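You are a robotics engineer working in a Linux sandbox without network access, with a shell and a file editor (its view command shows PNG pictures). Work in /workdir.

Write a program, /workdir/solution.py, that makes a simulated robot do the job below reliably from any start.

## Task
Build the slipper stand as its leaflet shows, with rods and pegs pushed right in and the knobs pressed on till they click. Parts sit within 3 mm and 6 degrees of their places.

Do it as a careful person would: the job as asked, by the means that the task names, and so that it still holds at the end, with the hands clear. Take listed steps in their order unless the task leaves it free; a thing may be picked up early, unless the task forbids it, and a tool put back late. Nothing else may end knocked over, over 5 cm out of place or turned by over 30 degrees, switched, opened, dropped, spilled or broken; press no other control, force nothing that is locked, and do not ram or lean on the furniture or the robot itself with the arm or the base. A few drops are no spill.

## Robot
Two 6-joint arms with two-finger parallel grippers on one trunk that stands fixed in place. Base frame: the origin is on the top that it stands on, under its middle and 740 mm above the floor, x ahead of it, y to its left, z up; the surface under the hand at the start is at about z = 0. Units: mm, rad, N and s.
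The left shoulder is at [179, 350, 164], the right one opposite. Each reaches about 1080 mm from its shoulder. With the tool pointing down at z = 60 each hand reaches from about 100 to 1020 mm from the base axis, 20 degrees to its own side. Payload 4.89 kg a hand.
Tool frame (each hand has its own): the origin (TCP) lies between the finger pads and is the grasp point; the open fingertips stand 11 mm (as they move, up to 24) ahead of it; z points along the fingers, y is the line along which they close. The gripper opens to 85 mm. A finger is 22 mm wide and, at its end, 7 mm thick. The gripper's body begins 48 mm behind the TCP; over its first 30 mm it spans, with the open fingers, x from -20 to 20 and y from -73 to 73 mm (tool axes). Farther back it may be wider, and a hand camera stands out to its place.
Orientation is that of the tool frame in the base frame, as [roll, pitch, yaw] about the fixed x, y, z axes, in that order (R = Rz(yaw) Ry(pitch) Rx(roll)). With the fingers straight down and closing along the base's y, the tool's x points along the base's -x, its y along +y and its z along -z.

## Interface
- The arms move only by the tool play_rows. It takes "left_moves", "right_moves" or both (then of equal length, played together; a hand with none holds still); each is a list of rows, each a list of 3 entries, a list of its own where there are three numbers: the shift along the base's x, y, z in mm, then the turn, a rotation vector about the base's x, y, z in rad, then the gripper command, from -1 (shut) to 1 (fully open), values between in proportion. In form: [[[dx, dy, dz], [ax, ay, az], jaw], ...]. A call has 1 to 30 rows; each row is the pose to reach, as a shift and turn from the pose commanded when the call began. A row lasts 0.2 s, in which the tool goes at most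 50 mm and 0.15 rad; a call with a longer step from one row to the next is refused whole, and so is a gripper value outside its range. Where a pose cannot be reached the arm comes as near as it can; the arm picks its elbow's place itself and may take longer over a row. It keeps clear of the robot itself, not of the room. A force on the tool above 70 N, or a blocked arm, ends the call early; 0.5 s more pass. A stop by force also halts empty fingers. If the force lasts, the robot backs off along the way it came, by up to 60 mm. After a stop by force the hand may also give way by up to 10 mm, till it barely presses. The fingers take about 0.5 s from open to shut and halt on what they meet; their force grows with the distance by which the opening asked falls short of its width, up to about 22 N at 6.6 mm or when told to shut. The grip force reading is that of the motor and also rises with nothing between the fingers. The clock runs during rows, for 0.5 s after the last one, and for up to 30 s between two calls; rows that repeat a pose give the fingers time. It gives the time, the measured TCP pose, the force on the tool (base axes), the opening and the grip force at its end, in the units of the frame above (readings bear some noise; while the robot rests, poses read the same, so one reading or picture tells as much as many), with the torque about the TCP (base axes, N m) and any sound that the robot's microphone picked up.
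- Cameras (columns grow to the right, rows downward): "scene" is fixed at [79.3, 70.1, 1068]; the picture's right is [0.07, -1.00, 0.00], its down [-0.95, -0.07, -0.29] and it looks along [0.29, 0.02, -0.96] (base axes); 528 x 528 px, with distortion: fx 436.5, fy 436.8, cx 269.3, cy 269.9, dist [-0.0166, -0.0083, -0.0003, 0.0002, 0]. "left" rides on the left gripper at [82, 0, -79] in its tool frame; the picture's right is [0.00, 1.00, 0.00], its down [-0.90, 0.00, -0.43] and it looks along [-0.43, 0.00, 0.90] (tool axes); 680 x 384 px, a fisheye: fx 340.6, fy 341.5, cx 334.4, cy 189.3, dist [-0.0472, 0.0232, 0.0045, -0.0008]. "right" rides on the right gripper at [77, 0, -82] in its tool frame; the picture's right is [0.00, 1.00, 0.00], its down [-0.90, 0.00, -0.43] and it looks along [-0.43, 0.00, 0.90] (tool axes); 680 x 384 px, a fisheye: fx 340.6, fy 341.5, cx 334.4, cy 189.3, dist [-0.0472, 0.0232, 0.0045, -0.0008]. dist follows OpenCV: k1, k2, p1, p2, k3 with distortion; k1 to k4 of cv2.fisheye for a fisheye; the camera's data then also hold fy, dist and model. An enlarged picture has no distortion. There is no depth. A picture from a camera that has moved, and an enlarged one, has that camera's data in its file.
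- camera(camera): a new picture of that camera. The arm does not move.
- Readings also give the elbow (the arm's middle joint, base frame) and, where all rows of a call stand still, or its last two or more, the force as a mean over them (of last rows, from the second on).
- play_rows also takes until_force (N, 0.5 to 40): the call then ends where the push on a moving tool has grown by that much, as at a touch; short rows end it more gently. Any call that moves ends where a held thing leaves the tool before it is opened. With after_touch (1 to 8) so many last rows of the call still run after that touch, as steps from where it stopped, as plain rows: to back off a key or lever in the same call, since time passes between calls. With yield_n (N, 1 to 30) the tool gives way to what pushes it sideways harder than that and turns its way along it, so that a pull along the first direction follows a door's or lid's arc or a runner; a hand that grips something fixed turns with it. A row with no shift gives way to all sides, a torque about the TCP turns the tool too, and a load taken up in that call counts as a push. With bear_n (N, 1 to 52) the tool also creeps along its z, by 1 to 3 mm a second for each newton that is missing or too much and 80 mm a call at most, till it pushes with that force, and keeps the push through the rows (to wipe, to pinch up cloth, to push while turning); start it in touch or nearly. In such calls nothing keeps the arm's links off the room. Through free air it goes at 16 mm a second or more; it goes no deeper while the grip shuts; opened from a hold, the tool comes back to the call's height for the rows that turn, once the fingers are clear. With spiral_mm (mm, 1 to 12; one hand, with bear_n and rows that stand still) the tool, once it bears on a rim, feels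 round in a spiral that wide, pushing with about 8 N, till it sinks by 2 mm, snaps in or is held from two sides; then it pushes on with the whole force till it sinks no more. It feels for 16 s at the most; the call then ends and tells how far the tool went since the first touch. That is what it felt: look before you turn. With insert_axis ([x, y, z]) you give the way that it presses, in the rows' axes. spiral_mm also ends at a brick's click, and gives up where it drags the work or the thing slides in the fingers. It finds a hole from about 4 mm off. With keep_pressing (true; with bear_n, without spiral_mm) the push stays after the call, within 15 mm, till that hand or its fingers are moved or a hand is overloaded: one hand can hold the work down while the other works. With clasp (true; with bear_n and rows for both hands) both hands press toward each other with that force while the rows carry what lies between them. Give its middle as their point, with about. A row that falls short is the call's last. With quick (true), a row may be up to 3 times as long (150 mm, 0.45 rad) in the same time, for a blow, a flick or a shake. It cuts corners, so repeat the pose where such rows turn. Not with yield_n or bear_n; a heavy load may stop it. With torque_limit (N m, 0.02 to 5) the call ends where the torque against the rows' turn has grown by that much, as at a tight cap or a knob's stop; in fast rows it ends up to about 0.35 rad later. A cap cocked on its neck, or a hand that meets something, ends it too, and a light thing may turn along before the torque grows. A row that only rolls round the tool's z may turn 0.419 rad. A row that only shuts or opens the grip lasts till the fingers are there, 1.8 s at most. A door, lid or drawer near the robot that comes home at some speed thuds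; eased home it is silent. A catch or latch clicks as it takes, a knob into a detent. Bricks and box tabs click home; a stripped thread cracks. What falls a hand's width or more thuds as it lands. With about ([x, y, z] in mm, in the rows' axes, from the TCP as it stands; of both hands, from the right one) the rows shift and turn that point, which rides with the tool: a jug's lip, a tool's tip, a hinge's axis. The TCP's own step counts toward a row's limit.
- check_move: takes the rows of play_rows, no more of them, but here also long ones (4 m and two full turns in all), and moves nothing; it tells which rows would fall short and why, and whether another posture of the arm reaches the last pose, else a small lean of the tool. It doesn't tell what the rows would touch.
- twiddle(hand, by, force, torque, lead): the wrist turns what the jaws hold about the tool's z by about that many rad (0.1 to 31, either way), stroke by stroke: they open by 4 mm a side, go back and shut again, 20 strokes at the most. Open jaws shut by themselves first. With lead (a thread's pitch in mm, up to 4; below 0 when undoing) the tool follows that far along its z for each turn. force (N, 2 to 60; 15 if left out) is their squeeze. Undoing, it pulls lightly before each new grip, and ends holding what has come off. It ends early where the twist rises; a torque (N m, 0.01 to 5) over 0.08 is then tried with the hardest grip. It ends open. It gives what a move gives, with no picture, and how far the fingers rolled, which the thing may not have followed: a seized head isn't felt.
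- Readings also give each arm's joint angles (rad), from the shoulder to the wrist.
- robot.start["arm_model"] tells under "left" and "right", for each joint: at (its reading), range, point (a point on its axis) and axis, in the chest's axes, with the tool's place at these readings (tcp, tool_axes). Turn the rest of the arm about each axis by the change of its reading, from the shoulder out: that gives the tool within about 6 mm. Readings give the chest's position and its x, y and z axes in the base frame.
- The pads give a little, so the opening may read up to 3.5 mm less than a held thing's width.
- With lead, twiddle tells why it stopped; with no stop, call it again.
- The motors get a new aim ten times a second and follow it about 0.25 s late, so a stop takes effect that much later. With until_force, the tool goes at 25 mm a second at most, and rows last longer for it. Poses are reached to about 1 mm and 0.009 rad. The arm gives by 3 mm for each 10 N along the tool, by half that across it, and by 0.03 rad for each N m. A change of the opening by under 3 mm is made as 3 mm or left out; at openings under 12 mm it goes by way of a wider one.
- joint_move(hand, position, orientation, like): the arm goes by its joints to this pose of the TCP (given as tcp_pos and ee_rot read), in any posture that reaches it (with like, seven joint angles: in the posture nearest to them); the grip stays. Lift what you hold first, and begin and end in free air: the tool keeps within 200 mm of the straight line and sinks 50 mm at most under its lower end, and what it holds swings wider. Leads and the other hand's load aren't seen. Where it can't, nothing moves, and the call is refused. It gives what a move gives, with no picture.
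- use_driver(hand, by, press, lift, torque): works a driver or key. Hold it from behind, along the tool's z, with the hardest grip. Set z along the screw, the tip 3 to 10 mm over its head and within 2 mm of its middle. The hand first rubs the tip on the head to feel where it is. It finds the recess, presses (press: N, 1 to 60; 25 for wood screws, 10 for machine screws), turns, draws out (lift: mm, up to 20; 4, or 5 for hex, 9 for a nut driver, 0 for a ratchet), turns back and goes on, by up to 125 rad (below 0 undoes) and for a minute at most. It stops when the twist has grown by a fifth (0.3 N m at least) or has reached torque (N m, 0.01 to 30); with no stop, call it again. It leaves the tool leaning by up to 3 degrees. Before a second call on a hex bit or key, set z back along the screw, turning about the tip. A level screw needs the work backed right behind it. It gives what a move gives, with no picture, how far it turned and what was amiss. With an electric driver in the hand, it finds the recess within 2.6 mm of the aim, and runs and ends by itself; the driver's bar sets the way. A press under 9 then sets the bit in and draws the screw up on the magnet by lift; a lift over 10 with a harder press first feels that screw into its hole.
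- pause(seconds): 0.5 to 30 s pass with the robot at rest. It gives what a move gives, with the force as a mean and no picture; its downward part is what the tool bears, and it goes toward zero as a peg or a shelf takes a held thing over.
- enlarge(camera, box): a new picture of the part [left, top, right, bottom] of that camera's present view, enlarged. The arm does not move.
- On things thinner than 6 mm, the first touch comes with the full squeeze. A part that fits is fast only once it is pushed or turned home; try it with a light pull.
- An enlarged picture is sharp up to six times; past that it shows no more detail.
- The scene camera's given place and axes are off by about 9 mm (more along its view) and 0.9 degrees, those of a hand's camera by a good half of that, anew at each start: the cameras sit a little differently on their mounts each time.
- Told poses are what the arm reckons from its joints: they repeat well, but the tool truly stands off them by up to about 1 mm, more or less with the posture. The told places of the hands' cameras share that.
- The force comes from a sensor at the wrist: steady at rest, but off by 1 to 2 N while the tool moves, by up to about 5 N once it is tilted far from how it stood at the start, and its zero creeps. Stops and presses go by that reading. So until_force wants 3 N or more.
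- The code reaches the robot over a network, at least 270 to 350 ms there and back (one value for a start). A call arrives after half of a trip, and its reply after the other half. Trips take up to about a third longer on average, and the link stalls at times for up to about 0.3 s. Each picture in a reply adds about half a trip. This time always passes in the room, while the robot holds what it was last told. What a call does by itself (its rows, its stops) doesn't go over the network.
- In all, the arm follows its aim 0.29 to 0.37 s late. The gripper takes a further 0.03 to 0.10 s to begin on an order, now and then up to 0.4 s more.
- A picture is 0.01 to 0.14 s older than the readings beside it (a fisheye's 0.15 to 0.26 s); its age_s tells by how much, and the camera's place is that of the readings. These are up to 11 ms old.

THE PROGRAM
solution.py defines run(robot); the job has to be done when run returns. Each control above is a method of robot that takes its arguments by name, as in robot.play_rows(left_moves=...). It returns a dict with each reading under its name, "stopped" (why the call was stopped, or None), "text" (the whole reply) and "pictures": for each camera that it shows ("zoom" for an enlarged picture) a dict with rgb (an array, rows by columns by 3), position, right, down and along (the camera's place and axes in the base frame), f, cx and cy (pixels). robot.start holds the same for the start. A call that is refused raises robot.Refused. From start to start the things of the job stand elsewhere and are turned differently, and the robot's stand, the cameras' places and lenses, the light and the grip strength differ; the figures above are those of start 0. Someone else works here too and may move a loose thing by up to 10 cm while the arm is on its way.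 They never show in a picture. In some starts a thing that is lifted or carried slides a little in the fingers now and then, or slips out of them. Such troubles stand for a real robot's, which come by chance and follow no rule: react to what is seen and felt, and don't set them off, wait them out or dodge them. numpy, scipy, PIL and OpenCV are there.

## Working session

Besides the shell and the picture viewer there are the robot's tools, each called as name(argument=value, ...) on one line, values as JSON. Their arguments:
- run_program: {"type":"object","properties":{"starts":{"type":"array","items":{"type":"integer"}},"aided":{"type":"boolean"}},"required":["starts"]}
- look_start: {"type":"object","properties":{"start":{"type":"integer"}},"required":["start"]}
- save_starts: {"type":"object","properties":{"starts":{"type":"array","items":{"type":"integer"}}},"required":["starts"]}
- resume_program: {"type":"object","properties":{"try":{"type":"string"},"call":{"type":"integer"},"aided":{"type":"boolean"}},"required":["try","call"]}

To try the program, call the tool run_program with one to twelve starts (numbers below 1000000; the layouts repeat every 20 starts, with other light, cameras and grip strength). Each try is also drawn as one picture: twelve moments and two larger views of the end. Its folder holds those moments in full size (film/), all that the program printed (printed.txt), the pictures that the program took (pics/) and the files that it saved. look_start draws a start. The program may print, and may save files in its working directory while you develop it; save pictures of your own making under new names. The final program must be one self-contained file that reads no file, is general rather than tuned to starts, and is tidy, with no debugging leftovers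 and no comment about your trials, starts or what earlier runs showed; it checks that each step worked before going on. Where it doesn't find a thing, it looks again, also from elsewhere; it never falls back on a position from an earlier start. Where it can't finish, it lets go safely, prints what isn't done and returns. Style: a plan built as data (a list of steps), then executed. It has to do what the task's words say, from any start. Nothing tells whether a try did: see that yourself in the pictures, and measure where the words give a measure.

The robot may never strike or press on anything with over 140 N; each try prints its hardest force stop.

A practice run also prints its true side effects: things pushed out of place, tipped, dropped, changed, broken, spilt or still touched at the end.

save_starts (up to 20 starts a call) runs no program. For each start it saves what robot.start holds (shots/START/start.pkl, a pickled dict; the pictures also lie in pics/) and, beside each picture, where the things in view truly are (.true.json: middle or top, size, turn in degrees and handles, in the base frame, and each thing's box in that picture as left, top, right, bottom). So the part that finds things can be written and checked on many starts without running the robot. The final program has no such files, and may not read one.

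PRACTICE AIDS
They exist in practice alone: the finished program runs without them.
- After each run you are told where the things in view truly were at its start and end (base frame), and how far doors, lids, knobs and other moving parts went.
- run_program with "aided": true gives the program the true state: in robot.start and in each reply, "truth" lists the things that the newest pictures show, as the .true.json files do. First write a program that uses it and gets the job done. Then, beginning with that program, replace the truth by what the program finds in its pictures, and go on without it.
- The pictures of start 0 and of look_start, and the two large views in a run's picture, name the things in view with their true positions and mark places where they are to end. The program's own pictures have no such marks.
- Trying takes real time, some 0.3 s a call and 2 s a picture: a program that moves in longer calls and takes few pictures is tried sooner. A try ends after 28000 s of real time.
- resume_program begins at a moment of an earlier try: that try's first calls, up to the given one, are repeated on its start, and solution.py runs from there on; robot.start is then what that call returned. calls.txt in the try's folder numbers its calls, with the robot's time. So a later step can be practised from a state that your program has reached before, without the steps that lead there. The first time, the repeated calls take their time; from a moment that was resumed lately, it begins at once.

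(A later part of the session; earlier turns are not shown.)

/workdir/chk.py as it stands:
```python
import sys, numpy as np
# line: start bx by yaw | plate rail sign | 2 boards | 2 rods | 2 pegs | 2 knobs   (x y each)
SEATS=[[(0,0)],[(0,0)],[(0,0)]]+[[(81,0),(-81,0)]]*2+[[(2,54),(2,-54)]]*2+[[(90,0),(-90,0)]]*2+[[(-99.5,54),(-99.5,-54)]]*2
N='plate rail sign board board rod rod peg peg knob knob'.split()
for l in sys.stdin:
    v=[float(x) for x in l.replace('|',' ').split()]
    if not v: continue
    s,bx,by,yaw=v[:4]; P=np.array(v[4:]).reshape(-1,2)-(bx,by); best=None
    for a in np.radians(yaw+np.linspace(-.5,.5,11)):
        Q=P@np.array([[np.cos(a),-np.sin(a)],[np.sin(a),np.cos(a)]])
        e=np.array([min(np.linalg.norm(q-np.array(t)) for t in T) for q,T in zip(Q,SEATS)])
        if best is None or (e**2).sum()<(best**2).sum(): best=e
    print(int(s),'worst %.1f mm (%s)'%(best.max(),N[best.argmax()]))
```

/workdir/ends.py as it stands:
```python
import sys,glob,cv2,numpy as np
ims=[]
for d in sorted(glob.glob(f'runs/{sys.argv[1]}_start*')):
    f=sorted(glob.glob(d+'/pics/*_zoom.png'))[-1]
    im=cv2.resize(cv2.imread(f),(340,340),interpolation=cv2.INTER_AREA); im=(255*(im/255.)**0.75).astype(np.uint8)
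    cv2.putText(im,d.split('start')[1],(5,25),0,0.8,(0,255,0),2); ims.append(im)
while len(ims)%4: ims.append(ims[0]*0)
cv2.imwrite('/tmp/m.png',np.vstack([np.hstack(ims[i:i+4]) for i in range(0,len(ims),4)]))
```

run_program(starts=[400,401,409,411,413,415,416,417,404,412,414,418])

```text
start 400: the program ran to its end; ended at 974 s after 558 calls; force stops 0; side effects: none; picture: runs/095_start400/film.png
truly, at the start (base frame, mm): slipper stand base middle [355.0, 124.0, 12.0], turned -25.0 degrees; heel plate middle [436.0, 367.0, 20.0], turned -93.0 degrees; cross rail middle [388.0, -201.0, 20.0], turned -93.0 degrees; slipper sign middle [460.0, -145.0, 22.0], turned -93.0 degrees; side board middle [439.0, 539.0, 86.0], turned -93.0 degrees; brass rod middle [277.0, -199.0, 22.0], turned -3.0 degrees; locking peg middle [310.0, 353.0, 22.0], turned 178.0 degrees; side board middle [436.0, 479.0, 86.0], turned -93.0 degrees; brass rod middle [322.0, -201.0, 22.0], turned -3.0 degrees; locking peg middle [454.0, -285.0, 22.0], turned -174.0 degrees; rod knob middle [319.0, 515.0, 22.0], turned -2.0 degrees; rod knob middle [316.0, 445.0, 22.0], turned -2.0 degrees; rod tray middle [369.0, -201.0, 10.0], turned -93.0 degrees; slipper stand leaflet middle [606.0, 104.0, 133.0], turned -93.0 degrees; board tray middle [399.0, 429.0, 11.0], turned -93.0 degrees
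truly, at the end (base frame, mm): slipper stand base middle [398.0, 109.0, 12.0], turned -92.0 degrees; heel plate middle [399.0, 108.0, 33.0], turned -92.0 degrees; cross rail middle [398.0, 108.0, 141.0], turned -92.0 degrees; slipper sign middle [398.0, 107.0, 155.0], turned -92.0 degrees; side board middle [401.0, 189.0, 88.0], turned -93.0 degrees; brass rod middle [452.0, 104.0, 115.0], turned -2.0 degrees; locking peg middle [401.0, 198.0, 152.0], turned 178.0 degrees; side board middle [394.0, 28.0, 88.0], turned -92.0 degrees; brass rod middle [343.0, 108.0, 115.0], turned -2.0 degrees; locking peg middle [393.0, 18.0, 152.0], turned 178.0 degrees; rod knob middle [348.0, 210.0, 115.0], turned -2.0 degrees; rod knob middle [456.0, 206.0, 115.0], turned -2.0 degrees; board tray middle [399.0, 429.0, 11.0], turned -93.0 degrees; rod tray middle [369.0, -201.0, 10.0], turned -93.0 degrees
The slipper stand is built.

start 401: the program ran to its end; ended at 968 s after 564 calls; force stops 0; side effects: none; picture: runs/095_start401/film.png
truly, at the start (base frame, mm): slipper stand base middle [236.0, 58.0, 12.0], turned -25.0 degrees; heel plate middle [409.0, 282.0, 20.0], turned -87.0 degrees; cross rail middle [424.0, -205.0, 19.0], turned -72.0 degrees; slipper sign middle [487.0, -224.0, 22.0], turned -87.0 degrees; side board middle [394.0, 454.0, 86.0], turned -87.0 degrees; brass rod middle [310.0, -297.0, 22.0], turned 3.0 degrees; locking peg middle [285.0, 255.0, 22.0], turned -176.0 degrees; side board middle [397.0, 394.0, 86.0], turned -87.0 degrees; brass rod middle [355.0, -294.0, 22.0], turned 3.0 degrees; locking peg middle [495.0, -364.0, 22.0], turned -169.0 degrees; rod knob middle [277.0, 417.0, 22.0], turned 4.0 degrees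; rod knob middle [281.0, 347.0, 22.0], turned 4.0 degrees; slipper stand leaflet middle [605.0, 38.0, 133.0], turned -87.0 degrees; rod tray middle [402.0, -289.0, 10.0], turned -87.0 degrees; board tray middle [365.0, 340.0, 11.0], turned -87.0 degrees
truly, at the end (base frame, mm): slipper stand base middle [393.0, 24.0, 12.0], turned -88.0 degrees; heel plate middle [393.0, 24.0, 33.0], turned -88.0 degrees; cross rail middle [393.0, 24.0, 141.0], turned -88.0 degrees; slipper sign middle [392.0, 25.0, 155.0], turned -88.0 degrees; side board middle [391.0, 105.0, 88.0], turned -88.0 degrees; brass rod middle [339.0, 20.0, 115.0], turned 2.0 degrees; locking peg middle [390.0, 114.0, 152.0], turned -178.0 degrees; side board middle [395.0, -57.0, 88.0], turned -88.0 degrees; brass rod middle [447.0, 23.0, 115.0], turned 2.0 degrees; locking peg middle [395.0, -66.0, 152.0], turned 1.0 degrees; rod knob middle [336.0, 122.0, 115.0], turned -178.0 degrees; rod knob middle [444.0, 126.0, 115.0], turned -178.0 degrees; board tray middle [366.0, 340.0, 11.0], turned -87.0 degrees; rod tray middle [402.0, -289.0, 10.0], turned -87.0 degrees; slipper stand leaflet middle [606.0, 38.0, 133.0], turned -87.0 degrees
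The slipper stand is built.

start 409: the program ran to its end; ended at 995 s after 583 calls; force stops 0; side effects: none; picture: runs/095_start409/film.png
truly, at the start (base frame, mm): slipper stand base middle [225.0, 122.0, 12.0], turned -42.0 degrees; heel plate middle [342.0, 364.0, 20.0], turned -91.0 degrees; cross rail middle [314.0, -206.0, 20.0], turned -91.0 degrees; slipper sign middle [384.0, -147.0, 22.0], turned -91.0 degrees; side board middle [339.0, 536.0, 86.0], turned -91.0 degrees; brass rod middle [203.0, -207.0, 22.0], turned -1.0 degrees; locking peg middle [217.0, 345.0, 22.0], turned 180.0 degrees; side board middle [339.0, 476.0, 86.0], turned -91.0 degrees; brass rod middle [248.0, -208.0, 22.0], turned -1.0 degrees; locking peg middle [383.0, -287.0, 22.0], turned -172.0 degrees; rod knob middle [220.0, 508.0, 22.0], turned 0.0 degrees; rod knob middle [219.0, 438.0, 22.0], turned 0.0 degrees; slipper stand leaflet middle [521.0, 107.0, 133.0], turned -91.0 degrees; board tray middle [303.0, 424.0, 11.0], turned -91.0 degrees; rod tray middle [296.0, -206.0, 10.0], turned -91.0 degrees
truly, at the end (base frame, mm): slipper stand base middle [320.0, 116.0, 12.0], turned -91.0 degrees; heel plate middle [320.0, 115.0, 33.0], turned -91.0 degrees; cross rail middle [321.0, 116.0, 141.0], turned -91.0 degrees; slipper sign middle [321.0, 115.0, 155.0], turned -91.0 degrees; side board middle [322.0, 197.0, 88.0], turned -91.0 degrees; brass rod middle [375.0, 113.0, 115.0], turned 179.0 degrees; locking peg middle [322.0, 206.0, 152.0], turned -1.0 degrees; side board middle [320.0, 35.0, 88.0], turned -91.0 degrees; brass rod middle [267.0, 114.0, 115.0], turned 179.0 degrees; locking peg middle [320.0, 26.0, 152.0],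 turned 179.0 degrees; rod knob middle [268.0, 217.0, 115.0], turned 179.0 degrees; rod knob middle [376.0, 216.0, 115.0], turned 179.0 degrees; board tray middle [303.0, 424.0, 11.0], turned -91.0 degrees; rod tray middle [296.0, -206.0, 10.0], turned -91.0 degrees; slipper stand leaflet middle [521.0, 107.0, 133.0], turned -91.0 degrees
The slipper stand is built.

start 411: the program ran to its end; ended at 1020 s after 588 calls; force stops 0; side effects: none; picture: runs/095_start411/film.png
truly, at the start (base frame, mm): slipper stand base middle [233.0, 54.0, 12.0], turned -134.0 degrees; heel plate middle [423.0, 324.0, 20.0], turned -90.0 degrees; cross rail middle [398.0, -246.0, 20.0], turned -90.0 degrees; slipper sign middle [469.0, -187.0, 22.0], turned -90.0 degrees; side board middle [419.0, 496.0, 86.0], turned -90.0 degrees; brass rod middle [288.0, -248.0, 22.0], turned 0.0 degrees; locking peg middle [298.0, 304.0, 22.0], turned -180.0 degrees; side board middle [419.0, 436.0, 86.0], turned -90.0 degrees; brass rod middle [333.0, -248.0, 22.0], turned 0.0 degrees; locking peg middle [468.0, -327.0, 22.0], turned -172.0 degrees; rod knob middle [300.0, 467.0, 22.0], turned 0.0 degrees; rod knob middle [300.0, 397.0, 22.0], turned 0.0 degrees; slipper stand leaflet middle [604.0, 68.0, 133.0], turned -90.0 degrees; rod tray middle [380.0, -246.0, 10.0], turned -90.0 degrees; board tray middle [383.0, 384.0, 11.0], turned -90.0 degrees
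truly, at the end (base frame, mm): slipper stand base middle [400.0, 65.0, 12.0], turned -88.0 degrees; heel plate middle [399.0, 64.0, 33.0], turned -88.0 degrees; cross rail middle [400.0, 65.0, 141.0], turned -88.0 degrees; slipper sign middle [401.0, 65.0, 155.0], turned -88.0 degrees; side board middle [397.0, 146.0, 88.0], turned -88.0 degrees; brass rod middle [453.0, 64.0, 115.0], turned 2.0 degrees; locking peg middle [398.0, 155.0, 152.0], turned -180.0 degrees; side board middle [402.0, -16.0, 88.0], turned -88.0 degrees; brass rod middle [346.0, 61.0, 115.0], turned 2.0 degrees; locking peg middle [403.0, -25.0, 152.0], turned 2.0 degrees; rod knob middle [343.0, 163.0, 115.0], turned 2.0 degrees; rod knob middle [450.0, 167.0, 115.0], turned 2.0 degrees; board tray middle [386.0, 384.0, 11.0], turned -90.0 degrees; rod tray middle [380.0, -246.0, 10.0], turned -90.0 degrees; slipper stand leaflet middle [605.0, 67.0, 133.0], turned -91.0 degrees
back knob: the fingers did not close on the knob alone
The slipper stand is built.

start 413: the program ran to its end; ended at 1006 s after 585 calls; force stops 0; side effects: none; picture: runs/095_start413/film.png
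truly, at the start (base frame, mm): slipper stand base middle [296.0, 48.0, 12.0], turned -94.0 degrees; heel plate middle [365.0, 274.0, 20.0], turned -90.0 degrees; cross rail middle [344.0, -296.0, 20.0], turned -90.0 degrees; slipper sign middle [414.0, -236.0, 22.0], turned -90.0 degrees; side board middle [360.0, 446.0, 86.0], turned -90.0 degrees; brass rod middle [234.0, -299.0, 22.0], turned 0.0 degrees; locking peg middle [240.0, 254.0, 22.0], turned -179.0 degrees; side board middle [360.0, 386.0, 86.0], turned -90.0 degrees; brass rod middle [279.0, -299.0, 22.0], turned 0.0 degrees; locking peg middle [415.0, -376.0, 22.0], turned -172.0 degrees; rod knob middle [241.0, 416.0, 22.0], turned 0.0 degrees; rod knob middle [241.0, 346.0, 22.0], turned 1.0 degrees; slipper stand leaflet middle [548.0, 19.0, 133.0], turned -90.0 degrees; rod tray middle [326.0, -296.0, 10.0], turned -90.0 degrees; board tray middle [325.0, 334.0, 11.0], turned -90.0 degrees
truly, at the end (base frame, mm): slipper stand base middle [343.0, 20.0, 12.0], turned -87.0 degrees; heel plate middle [343.0, 20.0, 33.0], turned -87.0 degrees; cross rail middle [343.0, 20.0, 141.0], turned -87.0 degrees; slipper sign middle [344.0, 20.0, 155.0], turned -87.0 degrees; side board middle [338.0, 101.0, 88.0], turned -87.0 degrees; brass rod middle [397.0, 20.0, 115.0], turned -177.0 degrees; locking peg middle [339.0, 109.0, 152.0], turned 3.0 degrees; side board middle [347.0, -61.0, 88.0], turned -87.0 degrees; brass rod middle [289.0, 14.0, 115.0], turned 3.0 degrees; locking peg middle [348.0, -70.0, 152.0], turned 3.0 degrees; rod knob middle [283.0, 117.0, 115.0], turned -177.0 degrees; rod knob middle [391.0, 123.0, 115.0], turned -177.0 degrees; board tray middle [325.0, 334.0, 11.0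], turned -90.0 degrees; rod tray middle [326.0, -296.0, 10.0], turned -90.0 degrees; slipper stand leaflet middle [548.0, 19.0, 133.0], turned -90.0 degrees
left side board: the left hand was stopped: stopped in row 4 (left hand): the held thing left the tool; the commanded pose is now the measured one
The slipper stand is built.

start 415: the program ran to its end; ended at 920 s after 561 calls; force stops 0; side effects: none; picture: runs/095_start415/film.png
truly, at the start (base frame, mm): slipper stand base middle [257.0, 113.0, 12.0], turned -99.0 degrees; heel plate middle [392.0, 375.0, 20.0], turned -92.0 degrees; cross rail middle [353.0, -194.0, 20.0], turned -92.0 degrees; slipper sign middle [425.0, -136.0, 22.0], turned -92.0 degrees; side board middle [392.0, 547.0, 86.0], turned -92.0 degrees; brass rod middle [243.0, -194.0, 22.0], turned -2.0 degrees; locking peg middle [266.0, 358.0, 22.0], turned 179.0 degrees; side board middle [390.0, 487.0, 86.0], turned -92.0 degrees; brass rod middle [288.0, -195.0, 22.0], turned -2.0 degrees; locking peg middle [421.0, -276.0, 22.0], turned -173.0 degrees; rod knob middle [272.0, 521.0, 22.0], turned -1.0 degrees; rod knob middle [270.0, 451.0, 22.0], turned -1.0 degrees; slipper stand leaflet middle [566.0, 115.0, 133.0], turned -92.0 degrees; rod tray middle [335.0, -194.0, 10.0], turned -92.0 degrees; board tray middle [353.0, 436.0, 11.0], turned -92.0 degrees
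truly, at the end (base frame, mm): slipper stand base middle [347.0, 121.0, 12.0], turned -93.0 degrees; heel plate middle [347.0, 121.0, 33.0], turned -93.0 degrees; cross rail middle [346.0, 120.0, 141.0], turned -93.0 degrees; slipper sign middle [347.0, 120.0, 155.0], turned -93.0 degrees; side board middle [350.0, 202.0, 88.0], turned -93.0 degrees; brass rod middle [400.0, 116.0, 115.0], turned -3.0 degrees; locking peg middle [350.0, 210.0, 152.0], turned -3.0 degrees; side board middle [342.0, 40.0, 88.0], turned -93.0 degrees; brass rod middle [293.0, 121.0, 115.0], turned -3.0 degrees; locking peg middle [342.0, 30.0, 152.0], turned -3.0 degrees; rod knob middle [298.0, 224.0, 115.0], turned -3.0 degrees; rod knob middle [406.0, 219.0, 115.0], turned 177.0 degrees; board tray middle [353.0, 436.0, 11.0], turned -92.0 degrees; rod tray middle [335.0, -194.0, 10.0], turned -92.0 degrees; slipper stand leaflet middle [566.0, 115.0, 133.0], turned -92.0 degrees
The slipper stand is built.

start 416: the program ran to its end; ended at 1084 s after 591 calls; force stops 0; side effects: none; picture: runs/095_start416/film.png
truly, at the start (base frame, mm): slipper stand base middle [221.0, 122.0, 12.0], turned 84.0 degrees; heel plate middle [361.0, 372.0, 20.0], turned -88.0 degrees; cross rail middle [363.0, -199.0, 20.0], turned -88.0 degrees; slipper sign middle [431.0, -136.0, 22.0], turned -88.0 degrees; side board middle [349.0, 543.0, 86.0], turned -88.0 degrees; brass rod middle [253.0, -206.0, 22.0], turned 2.0 degrees; locking peg middle [237.0, 346.0, 22.0], turned -177.0 degrees; side board middle [351.0, 483.0, 86.0], turned -88.0 degrees; brass rod middle [298.0, -204.0, 22.0], turned 2.0 degrees; locking peg middle [437.0, -276.0, 22.0],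 turned -169.0 degrees; rod knob middle [231.0, 509.0, 22.0], turned 3.0 degrees; rod knob middle [234.0, 439.0, 22.0], turned 3.0 degrees; slipper stand leaflet middle [554.0, 125.0, 133.0], turned -88.0 degrees; board tray middle [318.0, 430.0, 11.0], turned -88.0 degrees; rod tray middle [345.0, -200.0, 10.0], turned -88.0 degrees
truly, at the end (base frame, mm): slipper stand base middle [347.0, 115.0, 12.0], turned -89.0 degrees; heel plate middle [348.0, 114.0, 33.0], turned -89.0 degrees; cross rail middle [347.0, 114.0, 141.0], turned -89.0 degrees; slipper sign middle [347.0, 114.0, 155.0], turned -89.0 degrees; side board middle [345.0, 196.0, 88.0], turned -89.0 degrees; brass rod middle [293.0, 111.0, 115.0], turned 1.0 degrees; locking peg middle [345.0, 204.0, 152.0], turned 1.0 degrees; side board middle [348.0, 34.0, 88.0], turned -89.0 degrees; brass rod middle [401.0, 113.0, 115.0], turned 1.0 degrees; locking peg middle [349.0, 24.0, 152.0], turned -179.0 degrees; rod knob middle [292.0, 214.0, 115.0], turned -179.0 degrees; rod knob middle [399.0, 216.0, 115.0], turned -179.0 degrees; board tray middle [319.0, 430.0, 11.0], turned -88.0 degrees; rod tray middle [345.0, -200.0, 10.0], turned -88.0 degrees; slipper stand leaflet middle [554.0, 125.0, 133.0], turned -88.0 degrees
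The slipper stand is built.

start 417: the program ran to its end; ended at 951 s after 571 calls; force stops 0; side effects: none; picture: runs/095_start417/film.png
truly, at the start (base frame, mm): slipper stand base middle [272.0, -3.0, 12.0], turned 12.0 degrees; heel plate middle [409.0, 257.0, 20.0], turned -86.0 degrees; cross rail middle [427.0, -313.0, 20.0], turned -86.0 degrees; slipper sign middle [493.0, -248.0, 22.0], turned -86.0 degrees; side board middle [391.0, 428.0, 86.0], turned -86.0 degrees; brass rod middle [317.0, -323.0, 22.0], turned 4.0 degrees; locking peg middle [285.0, 228.0, 22.0], turned -175.0 degrees; side board middle [396.0, 368.0, 86.0], turned -86.0 degrees; brass rod middle [362.0, -320.0, 22.0], turned 4.0 degrees; locking peg middle [502.0, -388.0, 22.0], turned -168.0 degrees; rod knob middle [275.0, 391.0, 22.0], turned 4.0 degrees; rod knob middle [280.0, 321.0, 22.0], turned 4.0 degrees; slipper stand leaflet middle [608.0, 16.0, 133.0], turned -86.0 degrees; rod tray middle [409.0, -314.0, 10.0], turned -86.0 degrees; board tray middle [364.0, 314.0, 11.0], turned -86.0 degrees
truly, at the end (base frame, mm): slipper stand base middle [395.0, -3.0, 12.0], turned -89.0 degrees; heel plate middle [395.0, -4.0, 33.0], turned -89.0 degrees; cross rail middle [396.0, -4.0, 141.0], turned -89.0 degrees; slipper sign middle [396.0, -3.0, 155.0], turned -89.0 degrees; side board middle [395.0, 78.0, 88.0], turned -89.0 degrees; brass rod middle [342.0, -7.0, 115.0], turned 1.0 degrees; locking peg middle [395.0, 86.0, 152.0], turned -179.0 degrees; side board middle [396.0, -85.0, 88.0], turned -89.0 degrees; brass rod middle [449.0, -5.0, 115.0], turned 1.0 degrees; locking peg middle [397.0, -94.0, 152.0], turned 0.0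 degrees; rod knob middle [341.0, 96.0, 115.0], turned -179.0 degrees; rod knob middle [448.0, 98.0, 115.0], turned -179.0 degrees; board tray middle [364.0, 314.0, 11.0], turned -86.0 degrees; rod tray middle [409.0, -314.0, 10.0], turned -86.0 degrees
The slipper stand is built.

start 404: the program ran to its end; ended at 932 s after 558 calls; force stops 0; side effects: none; picture: runs/095_start404/film.png
truly, at the start (base frame, mm): slipper stand base middle [307.0, -22.0, 12.0], turned -56.0 degrees; heel plate middle [433.0, 231.0, 20.0], turned -91.0 degrees; cross rail middle [399.0, -339.0, 20.0], turned -91.0 degrees; slipper sign middle [470.0, -280.0, 22.0], turned -91.0 degrees; side board middle [432.0, 403.0, 86.0], turned -91.0 degrees; brass rod middle [289.0, -339.0, 22.0], turned -1.0 degrees; locking peg middle [308.0, 214.0, 22.0], turned 179.0 degrees; side board middle [431.0, 343.0, 86.0], turned -91.0 degrees; brass rod middle [334.0, -339.0, 22.0], turned -1.0 degrees; locking peg middle [467.0, -420.0, 22.0], turned -173.0 degrees; rod knob middle [312.0, 376.0, 22.0], turned -1.0 degrees; rod knob middle [311.0, 306.0, 22.0], turned -1.0 degrees; slipper stand leaflet middle [610.0, -28.0, 133.0], turned -91.0 degrees; rod tray middle [381.0, -338.0, 10.0], turned -91.0 degrees; board tray middle [394.0, 292.0, 11.0], turned -91.0 degrees; blue plug middle [571.0, -747.0, 8.0], turned -90.0 degrees
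truly, at the end (base frame, mm): slipper stand base middle [408.0, -25.0, 12.0], turned -93.0 degrees; heel plate middle [408.0, -25.0, 33.0], turned -93.0 degrees; cross rail middle [408.0, -26.0, 141.0], turned -93.0 degrees; slipper sign middle [408.0, -27.0, 155.0], turned -92.0 degrees; side board middle [411.0, 56.0, 88.0], turned -93.0 degrees; brass rod middle [460.0, -30.0, 115.0], turned 177.0 degrees; locking peg middle [411.0, 64.0, 152.0], turned 178.0 degrees; side board middle [404.0, -106.0, 88.0], turned -93.0 degrees; brass rod middle [353.0, -25.0, 115.0], turned -3.0 degrees; locking peg middle [403.0, -116.0, 152.0], turned -3.0 degrees; rod knob middle [358.0, 77.0, 115.0], turned -3.0 degrees; rod knob middle [465.0, 73.0, 115.0], turned 177.0 degrees; board tray middle [394.0, 292.0, 11.0], turned -91.0 degrees; rod tray middle [381.0, -338.0, 10.0], turned -91.0 degrees
The slipper stand is built.

start 412: the program ran to its end; ended at 949 s after 557 calls; force stops 0; side effects: none; picture: runs/095_start412/film.png
truly, at the start (base frame, mm): slipper stand base middle [242.0, -7.0, 12.0], turned -43.0 degrees; heel plate middle [409.0, 260.0, 20.0], turned -86.0 degrees; cross rail middle [427.0, -310.0, 20.0], turned -86.0 degrees; slipper sign middle [493.0, -246.0, 22.0], turned -86.0 degrees; side board middle [392.0, 431.0, 86.0], turned -86.0 degrees; brass rod middle [317.0, -321.0, 22.0], turned 4.0 degrees; locking peg middle [286.0, 231.0, 22.0], turned -175.0 degrees; side board middle [396.0, 371.0, 86.0], turned -86.0 degrees; brass rod middle [362.0, -317.0, 22.0], turned 4.0 degrees; locking peg middle [503.0, -385.0, 22.0], turned -168.0 degrees; rod knob middle [276.0, 393.0, 22.0], turned 4.0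 degrees; rod knob middle [280.0, 323.0, 22.0], turned 4.0 degrees; slipper stand leaflet middle [609.0, 18.0, 133.0], turned -86.0 degrees; rod tray middle [409.0, -312.0, 10.0], turned -86.0 degrees; blue plug middle [571.0, -697.0, 8.0], turned -90.0 degrees
truly, at the end (base frame, mm): slipper stand base middle [399.0, 7.0, 12.0], turned -87.0 degrees; heel plate middle [399.0, 6.0, 33.0], turned -87.0 degrees; cross rail middle [400.0, 6.0, 141.0], turned -88.0 degrees; slipper sign middle [400.0, 6.0, 155.0], turned -88.0 degrees; side board middle [396.0, 87.0, 88.0], turned -87.0 degrees; brass rod middle [346.0, 1.0, 115.0], turned 2.0 degrees; locking peg middle [396.0, 96.0, 152.0], turned -177.0 degrees; side board middle [403.0, -75.0, 88.0], turned -87.0 degrees; brass rod middle [453.0, 6.0, 115.0], turned 2.0 degrees; locking peg middle [404.0, -84.0, 152.0], turned 3.0 degrees; rod knob middle [342.0, 104.0, 115.0], turned -178.0 degrees; rod knob middle [449.0, 109.0, 115.0], turned -178.0 degrees; board tray middle [365.0, 317.0, 11.0], turned -86.0 degrees; rod tray middle [409.0, -312.0, 10.0], turned -86.0 degrees
The slipper stand is built.

start 414: the program ran to its end; ended at 1045 s after 631 calls; force stops 0; side effects: none; picture: runs/095_start414/film.png
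truly, at the start (base frame, mm): slipper stand base middle [186.0, -14.0, 12.0], turned -102.0 degrees; heel plate middle [313.0, 254.0, 20.0], turned -90.0 degrees; cross rail middle [319.0, -295.0, 19.0], turned 90.0 degrees; slipper sign middle [361.0, -256.0, 22.0], turned -90.0 degrees; side board middle [307.0, 427.0, 86.0], turned -90.0 degrees; brass rod middle [180.0, -318.0, 22.0], turned 0.0 degrees; locking peg middle [188.0, 234.0, 22.0], turned -179.0 degrees; side board middle [307.0, 366.0, 86.0], turned -90.0 degrees; brass rod middle [225.0, -318.0, 22.0], turned 0.0 degrees; locking peg middle [361.0, -396.0, 22.0], turned -172.0 degrees; rod knob middle [188.0, 397.0, 22.0], turned 0.0 degrees; rod knob middle [188.0, 327.0, 22.0], turned 0.0 degrees; slipper stand leaflet middle [495.0, 0.0, 133.0], turned -90.0 degrees; rod tray middle [273.0, -316.0, 10.0], turned -90.0 degrees; blue plug middle [471.0, -697.0, 8.0], turned -90.0 degrees; board tray middle [272.0, 315.0, 11.0], turned -90.0 degrees
truly, at the end (base frame, mm): slipper stand base middle [286.0, -3.0, 12.0], turned -78.0 degrees; heel plate middle [286.0, -4.0, 33.0], turned -78.0 degrees; cross rail middle [286.0, -3.0, 141.0], turned 102.0 degrees; slipper sign middle [286.0, -4.0, 155.0], turned -78.0 degrees; side board middle [270.0, 76.0, 88.0], turned -78.0 degrees; brass rod middle [233.0, -17.0, 115.0], turned 12.0 degrees; locking peg middle [267.0, 85.0, 152.0], turned 12.0 degrees; side board middle [303.0, -82.0, 88.0], turned -78.0 degrees; brass rod middle [339.0, 5.0, 115.0], turned -168.0 degrees; locking peg middle [305.0, -91.0, 152.0], turned -168.0 degrees; rod knob middle [212.0, 83.0, 115.0], turned -168.0 degrees; rod knob middle [318.0, 105.0, 115.0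], turned -168.0 degrees; board tray middle [272.0, 315.0, 11.0], turned -90.0 degrees; rod tray middle [273.0, -316.0, 10.0], turned -90.0 degrees; slipper stand leaflet middle [495.0, 0.0, 133.0], turned -90.0 degrees
The slipper stand is built.

start 418: the program ran to its end; ended at 972 s after 551 calls; force stops 0; side effects: none; picture: runs/095_start418/film.png
truly, at the start (base frame, mm): slipper stand base middle [305.0, 118.0, 12.0], turned -118.0 degrees; heel plate middle [438.0, 373.0, 20.0], turned -89.0 degrees; cross rail middle [432.0, -155.0, 20.0], turned -85.0 degrees; slipper sign middle [496.0, -136.0, 22.0], turned -89.0 degrees; side board middle [429.0, 545.0, 86.0], turned -89.0 degrees; brass rod middle [317.0, -202.0, 22.0], turned 1.0 degrees; locking peg middle [313.0, 351.0, 22.0], turned -178.0 degrees; side board middle [430.0, 485.0, 86.0], turned -89.0 degrees; brass rod middle [362.0, -201.0, 22.0], turned 1.0 degrees; locking peg middle [499.0, -276.0, 22.0], turned -171.0 degrees; rod knob middle [311.0, 513.0, 22.0], turned 1.0 degrees; rod knob middle [312.0, 443.0, 22.0], turned 2.0 degrees; rod tray middle [409.0, -198.0, 10.0], turned -89.0 degrees; board tray middle [396.0, 432.0, 11.0], turned -89.0 degrees; slipper stand leaflet middle [625.0, 122.0, 133.0], turned -89.0 degrees
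truly, at the end (base frame, mm): slipper stand base middle [412.0, 113.0, 12.0], turned -89.0 degrees; heel plate middle [413.0, 113.0, 33.0], turned -89.0 degrees; cross rail middle [412.0, 112.0, 141.0], turned -89.0 degrees; slipper sign middle [412.0, 113.0, 155.0], turned -89.0 degrees; side board middle [411.0, 194.0, 88.0], turned -89.0 degrees; brass rod middle [359.0, 110.0, 115.0], turned 1.0 degrees; locking peg middle [411.0, 202.0, 152.0], turned -179.0 degrees; side board middle [414.0, 32.0, 88.0], turned -89.0 degrees; brass rod middle [466.0, 112.0, 115.0], turned 1.0 degrees; locking peg middle [414.0, 22.0, 152.0], turned -179.0 degrees; rod knob middle [357.0, 212.0, 115.0], turned 1.0 degrees; rod knob middle [464.0, 214.0, 115.0], turned 1.0 degrees; board tray middle [396.0, 432.0, 11.0], turned -89.0 degrees; rod tray middle [409.0, -198.0, 10.0], turned -89.0 degrees
The slipper stand is built.
```

```bash
cd /workdir && python chk.py <<'E'
400 398 109 -92 | 399 108 398 108 398 107 | 401 189 394 28 | 452 104 343 108 | 401 198 393 18 | 348 210 456 206
401 393 24 -88 | 393 24 393 24 392 25 | 391 105 395 -57 | 339 20 447 23 | 390 114 395 -66 | 336 122 444 126
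409 320 116 -91 | 320 115 321 116 321 115 | 322 197 320 35 | 375 113 267 114 | 322 206 320 26 | 268 217 376 216
411 400 65 -88 | 399 64 400 65 401 65 | 397 146 402 -16 | 453 64 346 61 | 398 155 403 -25 | 343 163 450 167
413 343 20 -87 | 343 20 343 20 344 20 | 338 101 347 -61 | 397 20 289 14 | 339 109 348 -70 | 283 117 391 123
415 347 121 -93 | 347 121 346 120 347 120 | 350 202 342 40 | 400 116 293 121 | 350 210 342 30 | 298 224 406 219
416 347 115 -89 | 348 114 347 114 347 114 | 345 196 348 34 | 293 111 401 113 | 345 204 349 24 | 292 214 399 216
417 395 -3 -89 | 395 -4 396 -4 396 -3 | 395 78 396 -85 | 342 -7 449 -5 | 395 86 397 -94 | 341 96 448 98
404 408 -25 -93 | 408 -25 408 -26 408 -27 | 411 56 404 -106 | 460 -30 353 -25 | 411 64 403 -116 | 358 77 465 73
412 399 7 -87 | 399 6 400 6 400 6 | 396 87 403 -75 | 346 1 453 6 | 396 96 404 -84 | 342 104 449 109
414 286 -3 -78 | 286 -4 286 -3 286 -4 | 270 76 303 -82 | 233 -17 339 5 | 267 85 305 -91 | 212 83 318 105
418 412 113 -89 | 413 113 412 112 412 113 | 411 194 414 32 | 359 110 466 112 | 411 202 414 22 | 357 212 464 214
E
python ends.py 095; cmp solution.py final_v16.py && echo same; grep -n -i "left the tool\|thud\|snap\|click" runs/095_start413/calls.txt | head; head -3 runs/095_start413/calls.txt | cut -c1-200
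```

```text
400 worst 2.0 mm (sign)
401 worst 1.4 mm (sign)
409 worst 1.4 mm (sign)
411 worst 1.4 mm (plate)
413 worst 1.3 mm (peg)
415 worst 1.5 mm (peg)
416 worst 1.4 mm (plate)
417 worst 1.8 mm (rod)
404 worst 2.0 mm (sign)
412 worst 1.9 mm (rod)
414 worst 1.3 mm (rod)
418 worst 1.1 mm (peg)
same
1 2.5 s play_rows
2 4.1 s play_rows
3 5.6 s play_rows
```

View /tmp/m.png

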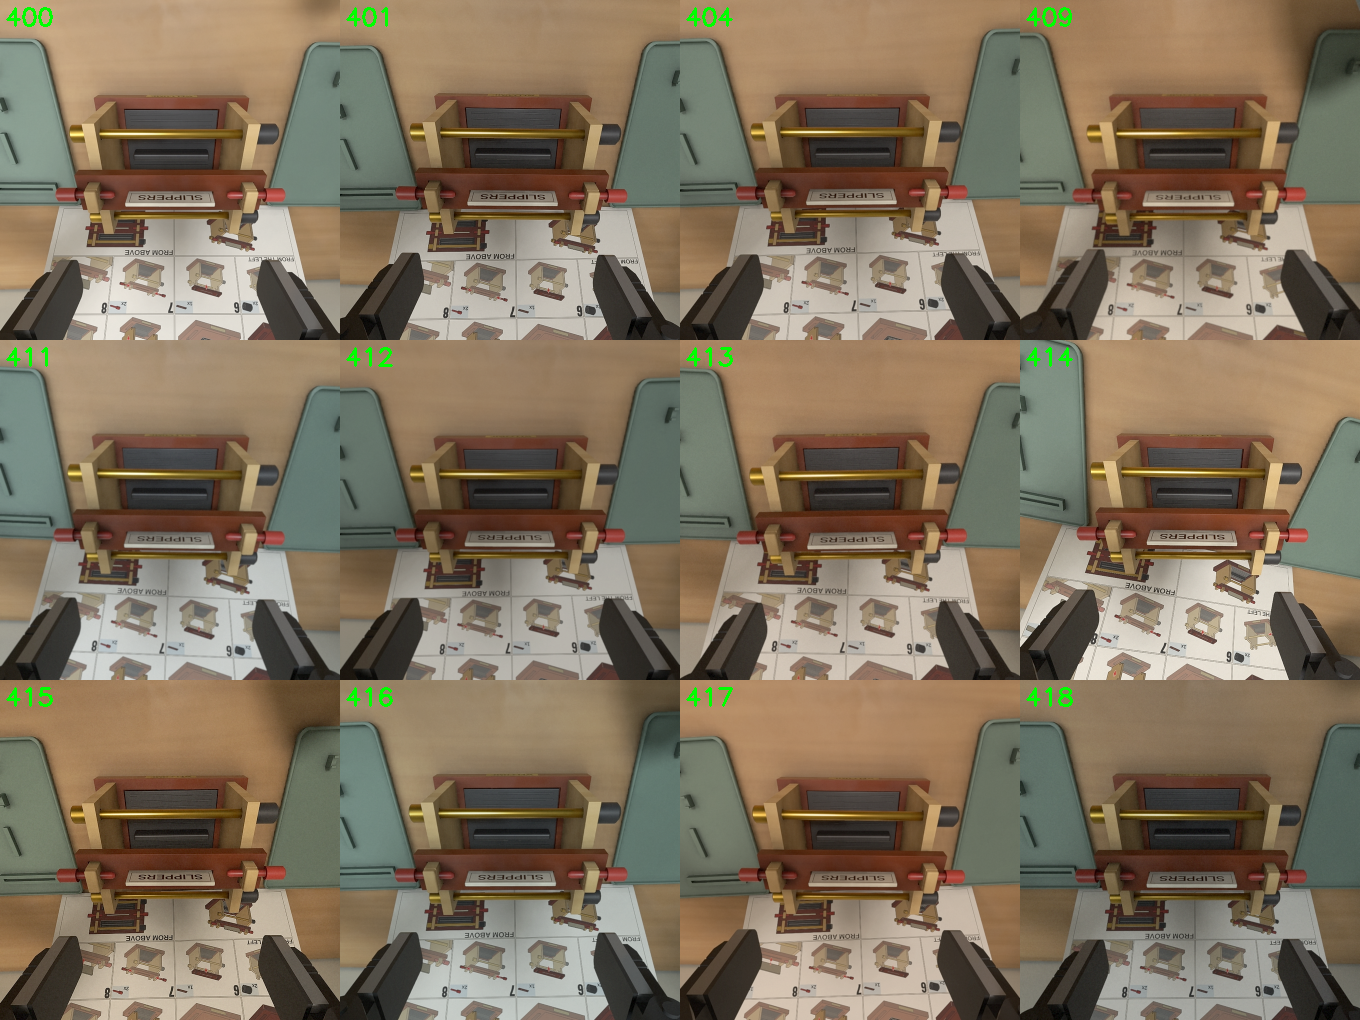

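View /workdir/runs/095_start413/film.png

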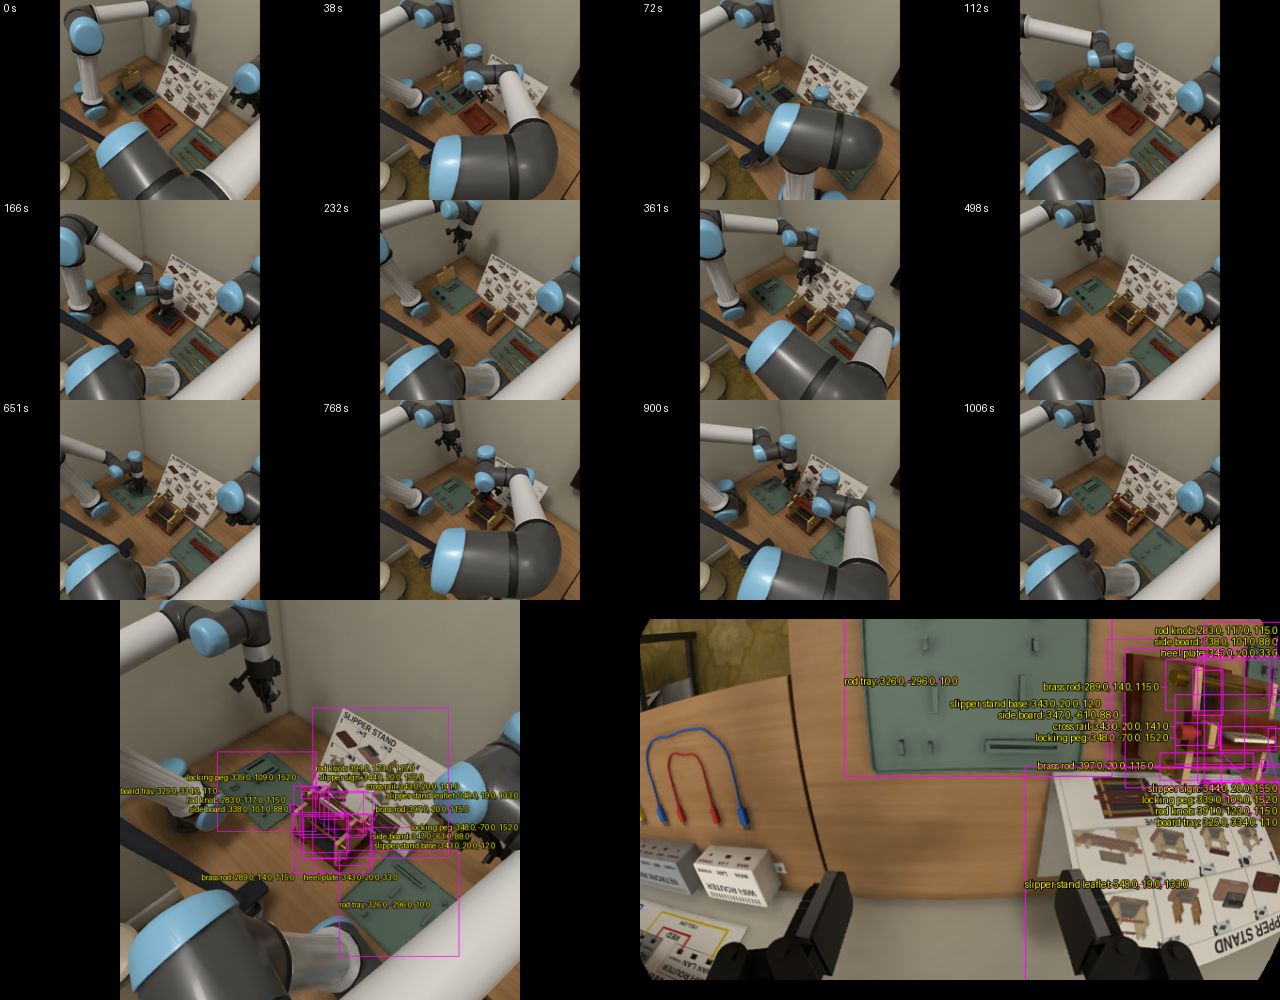

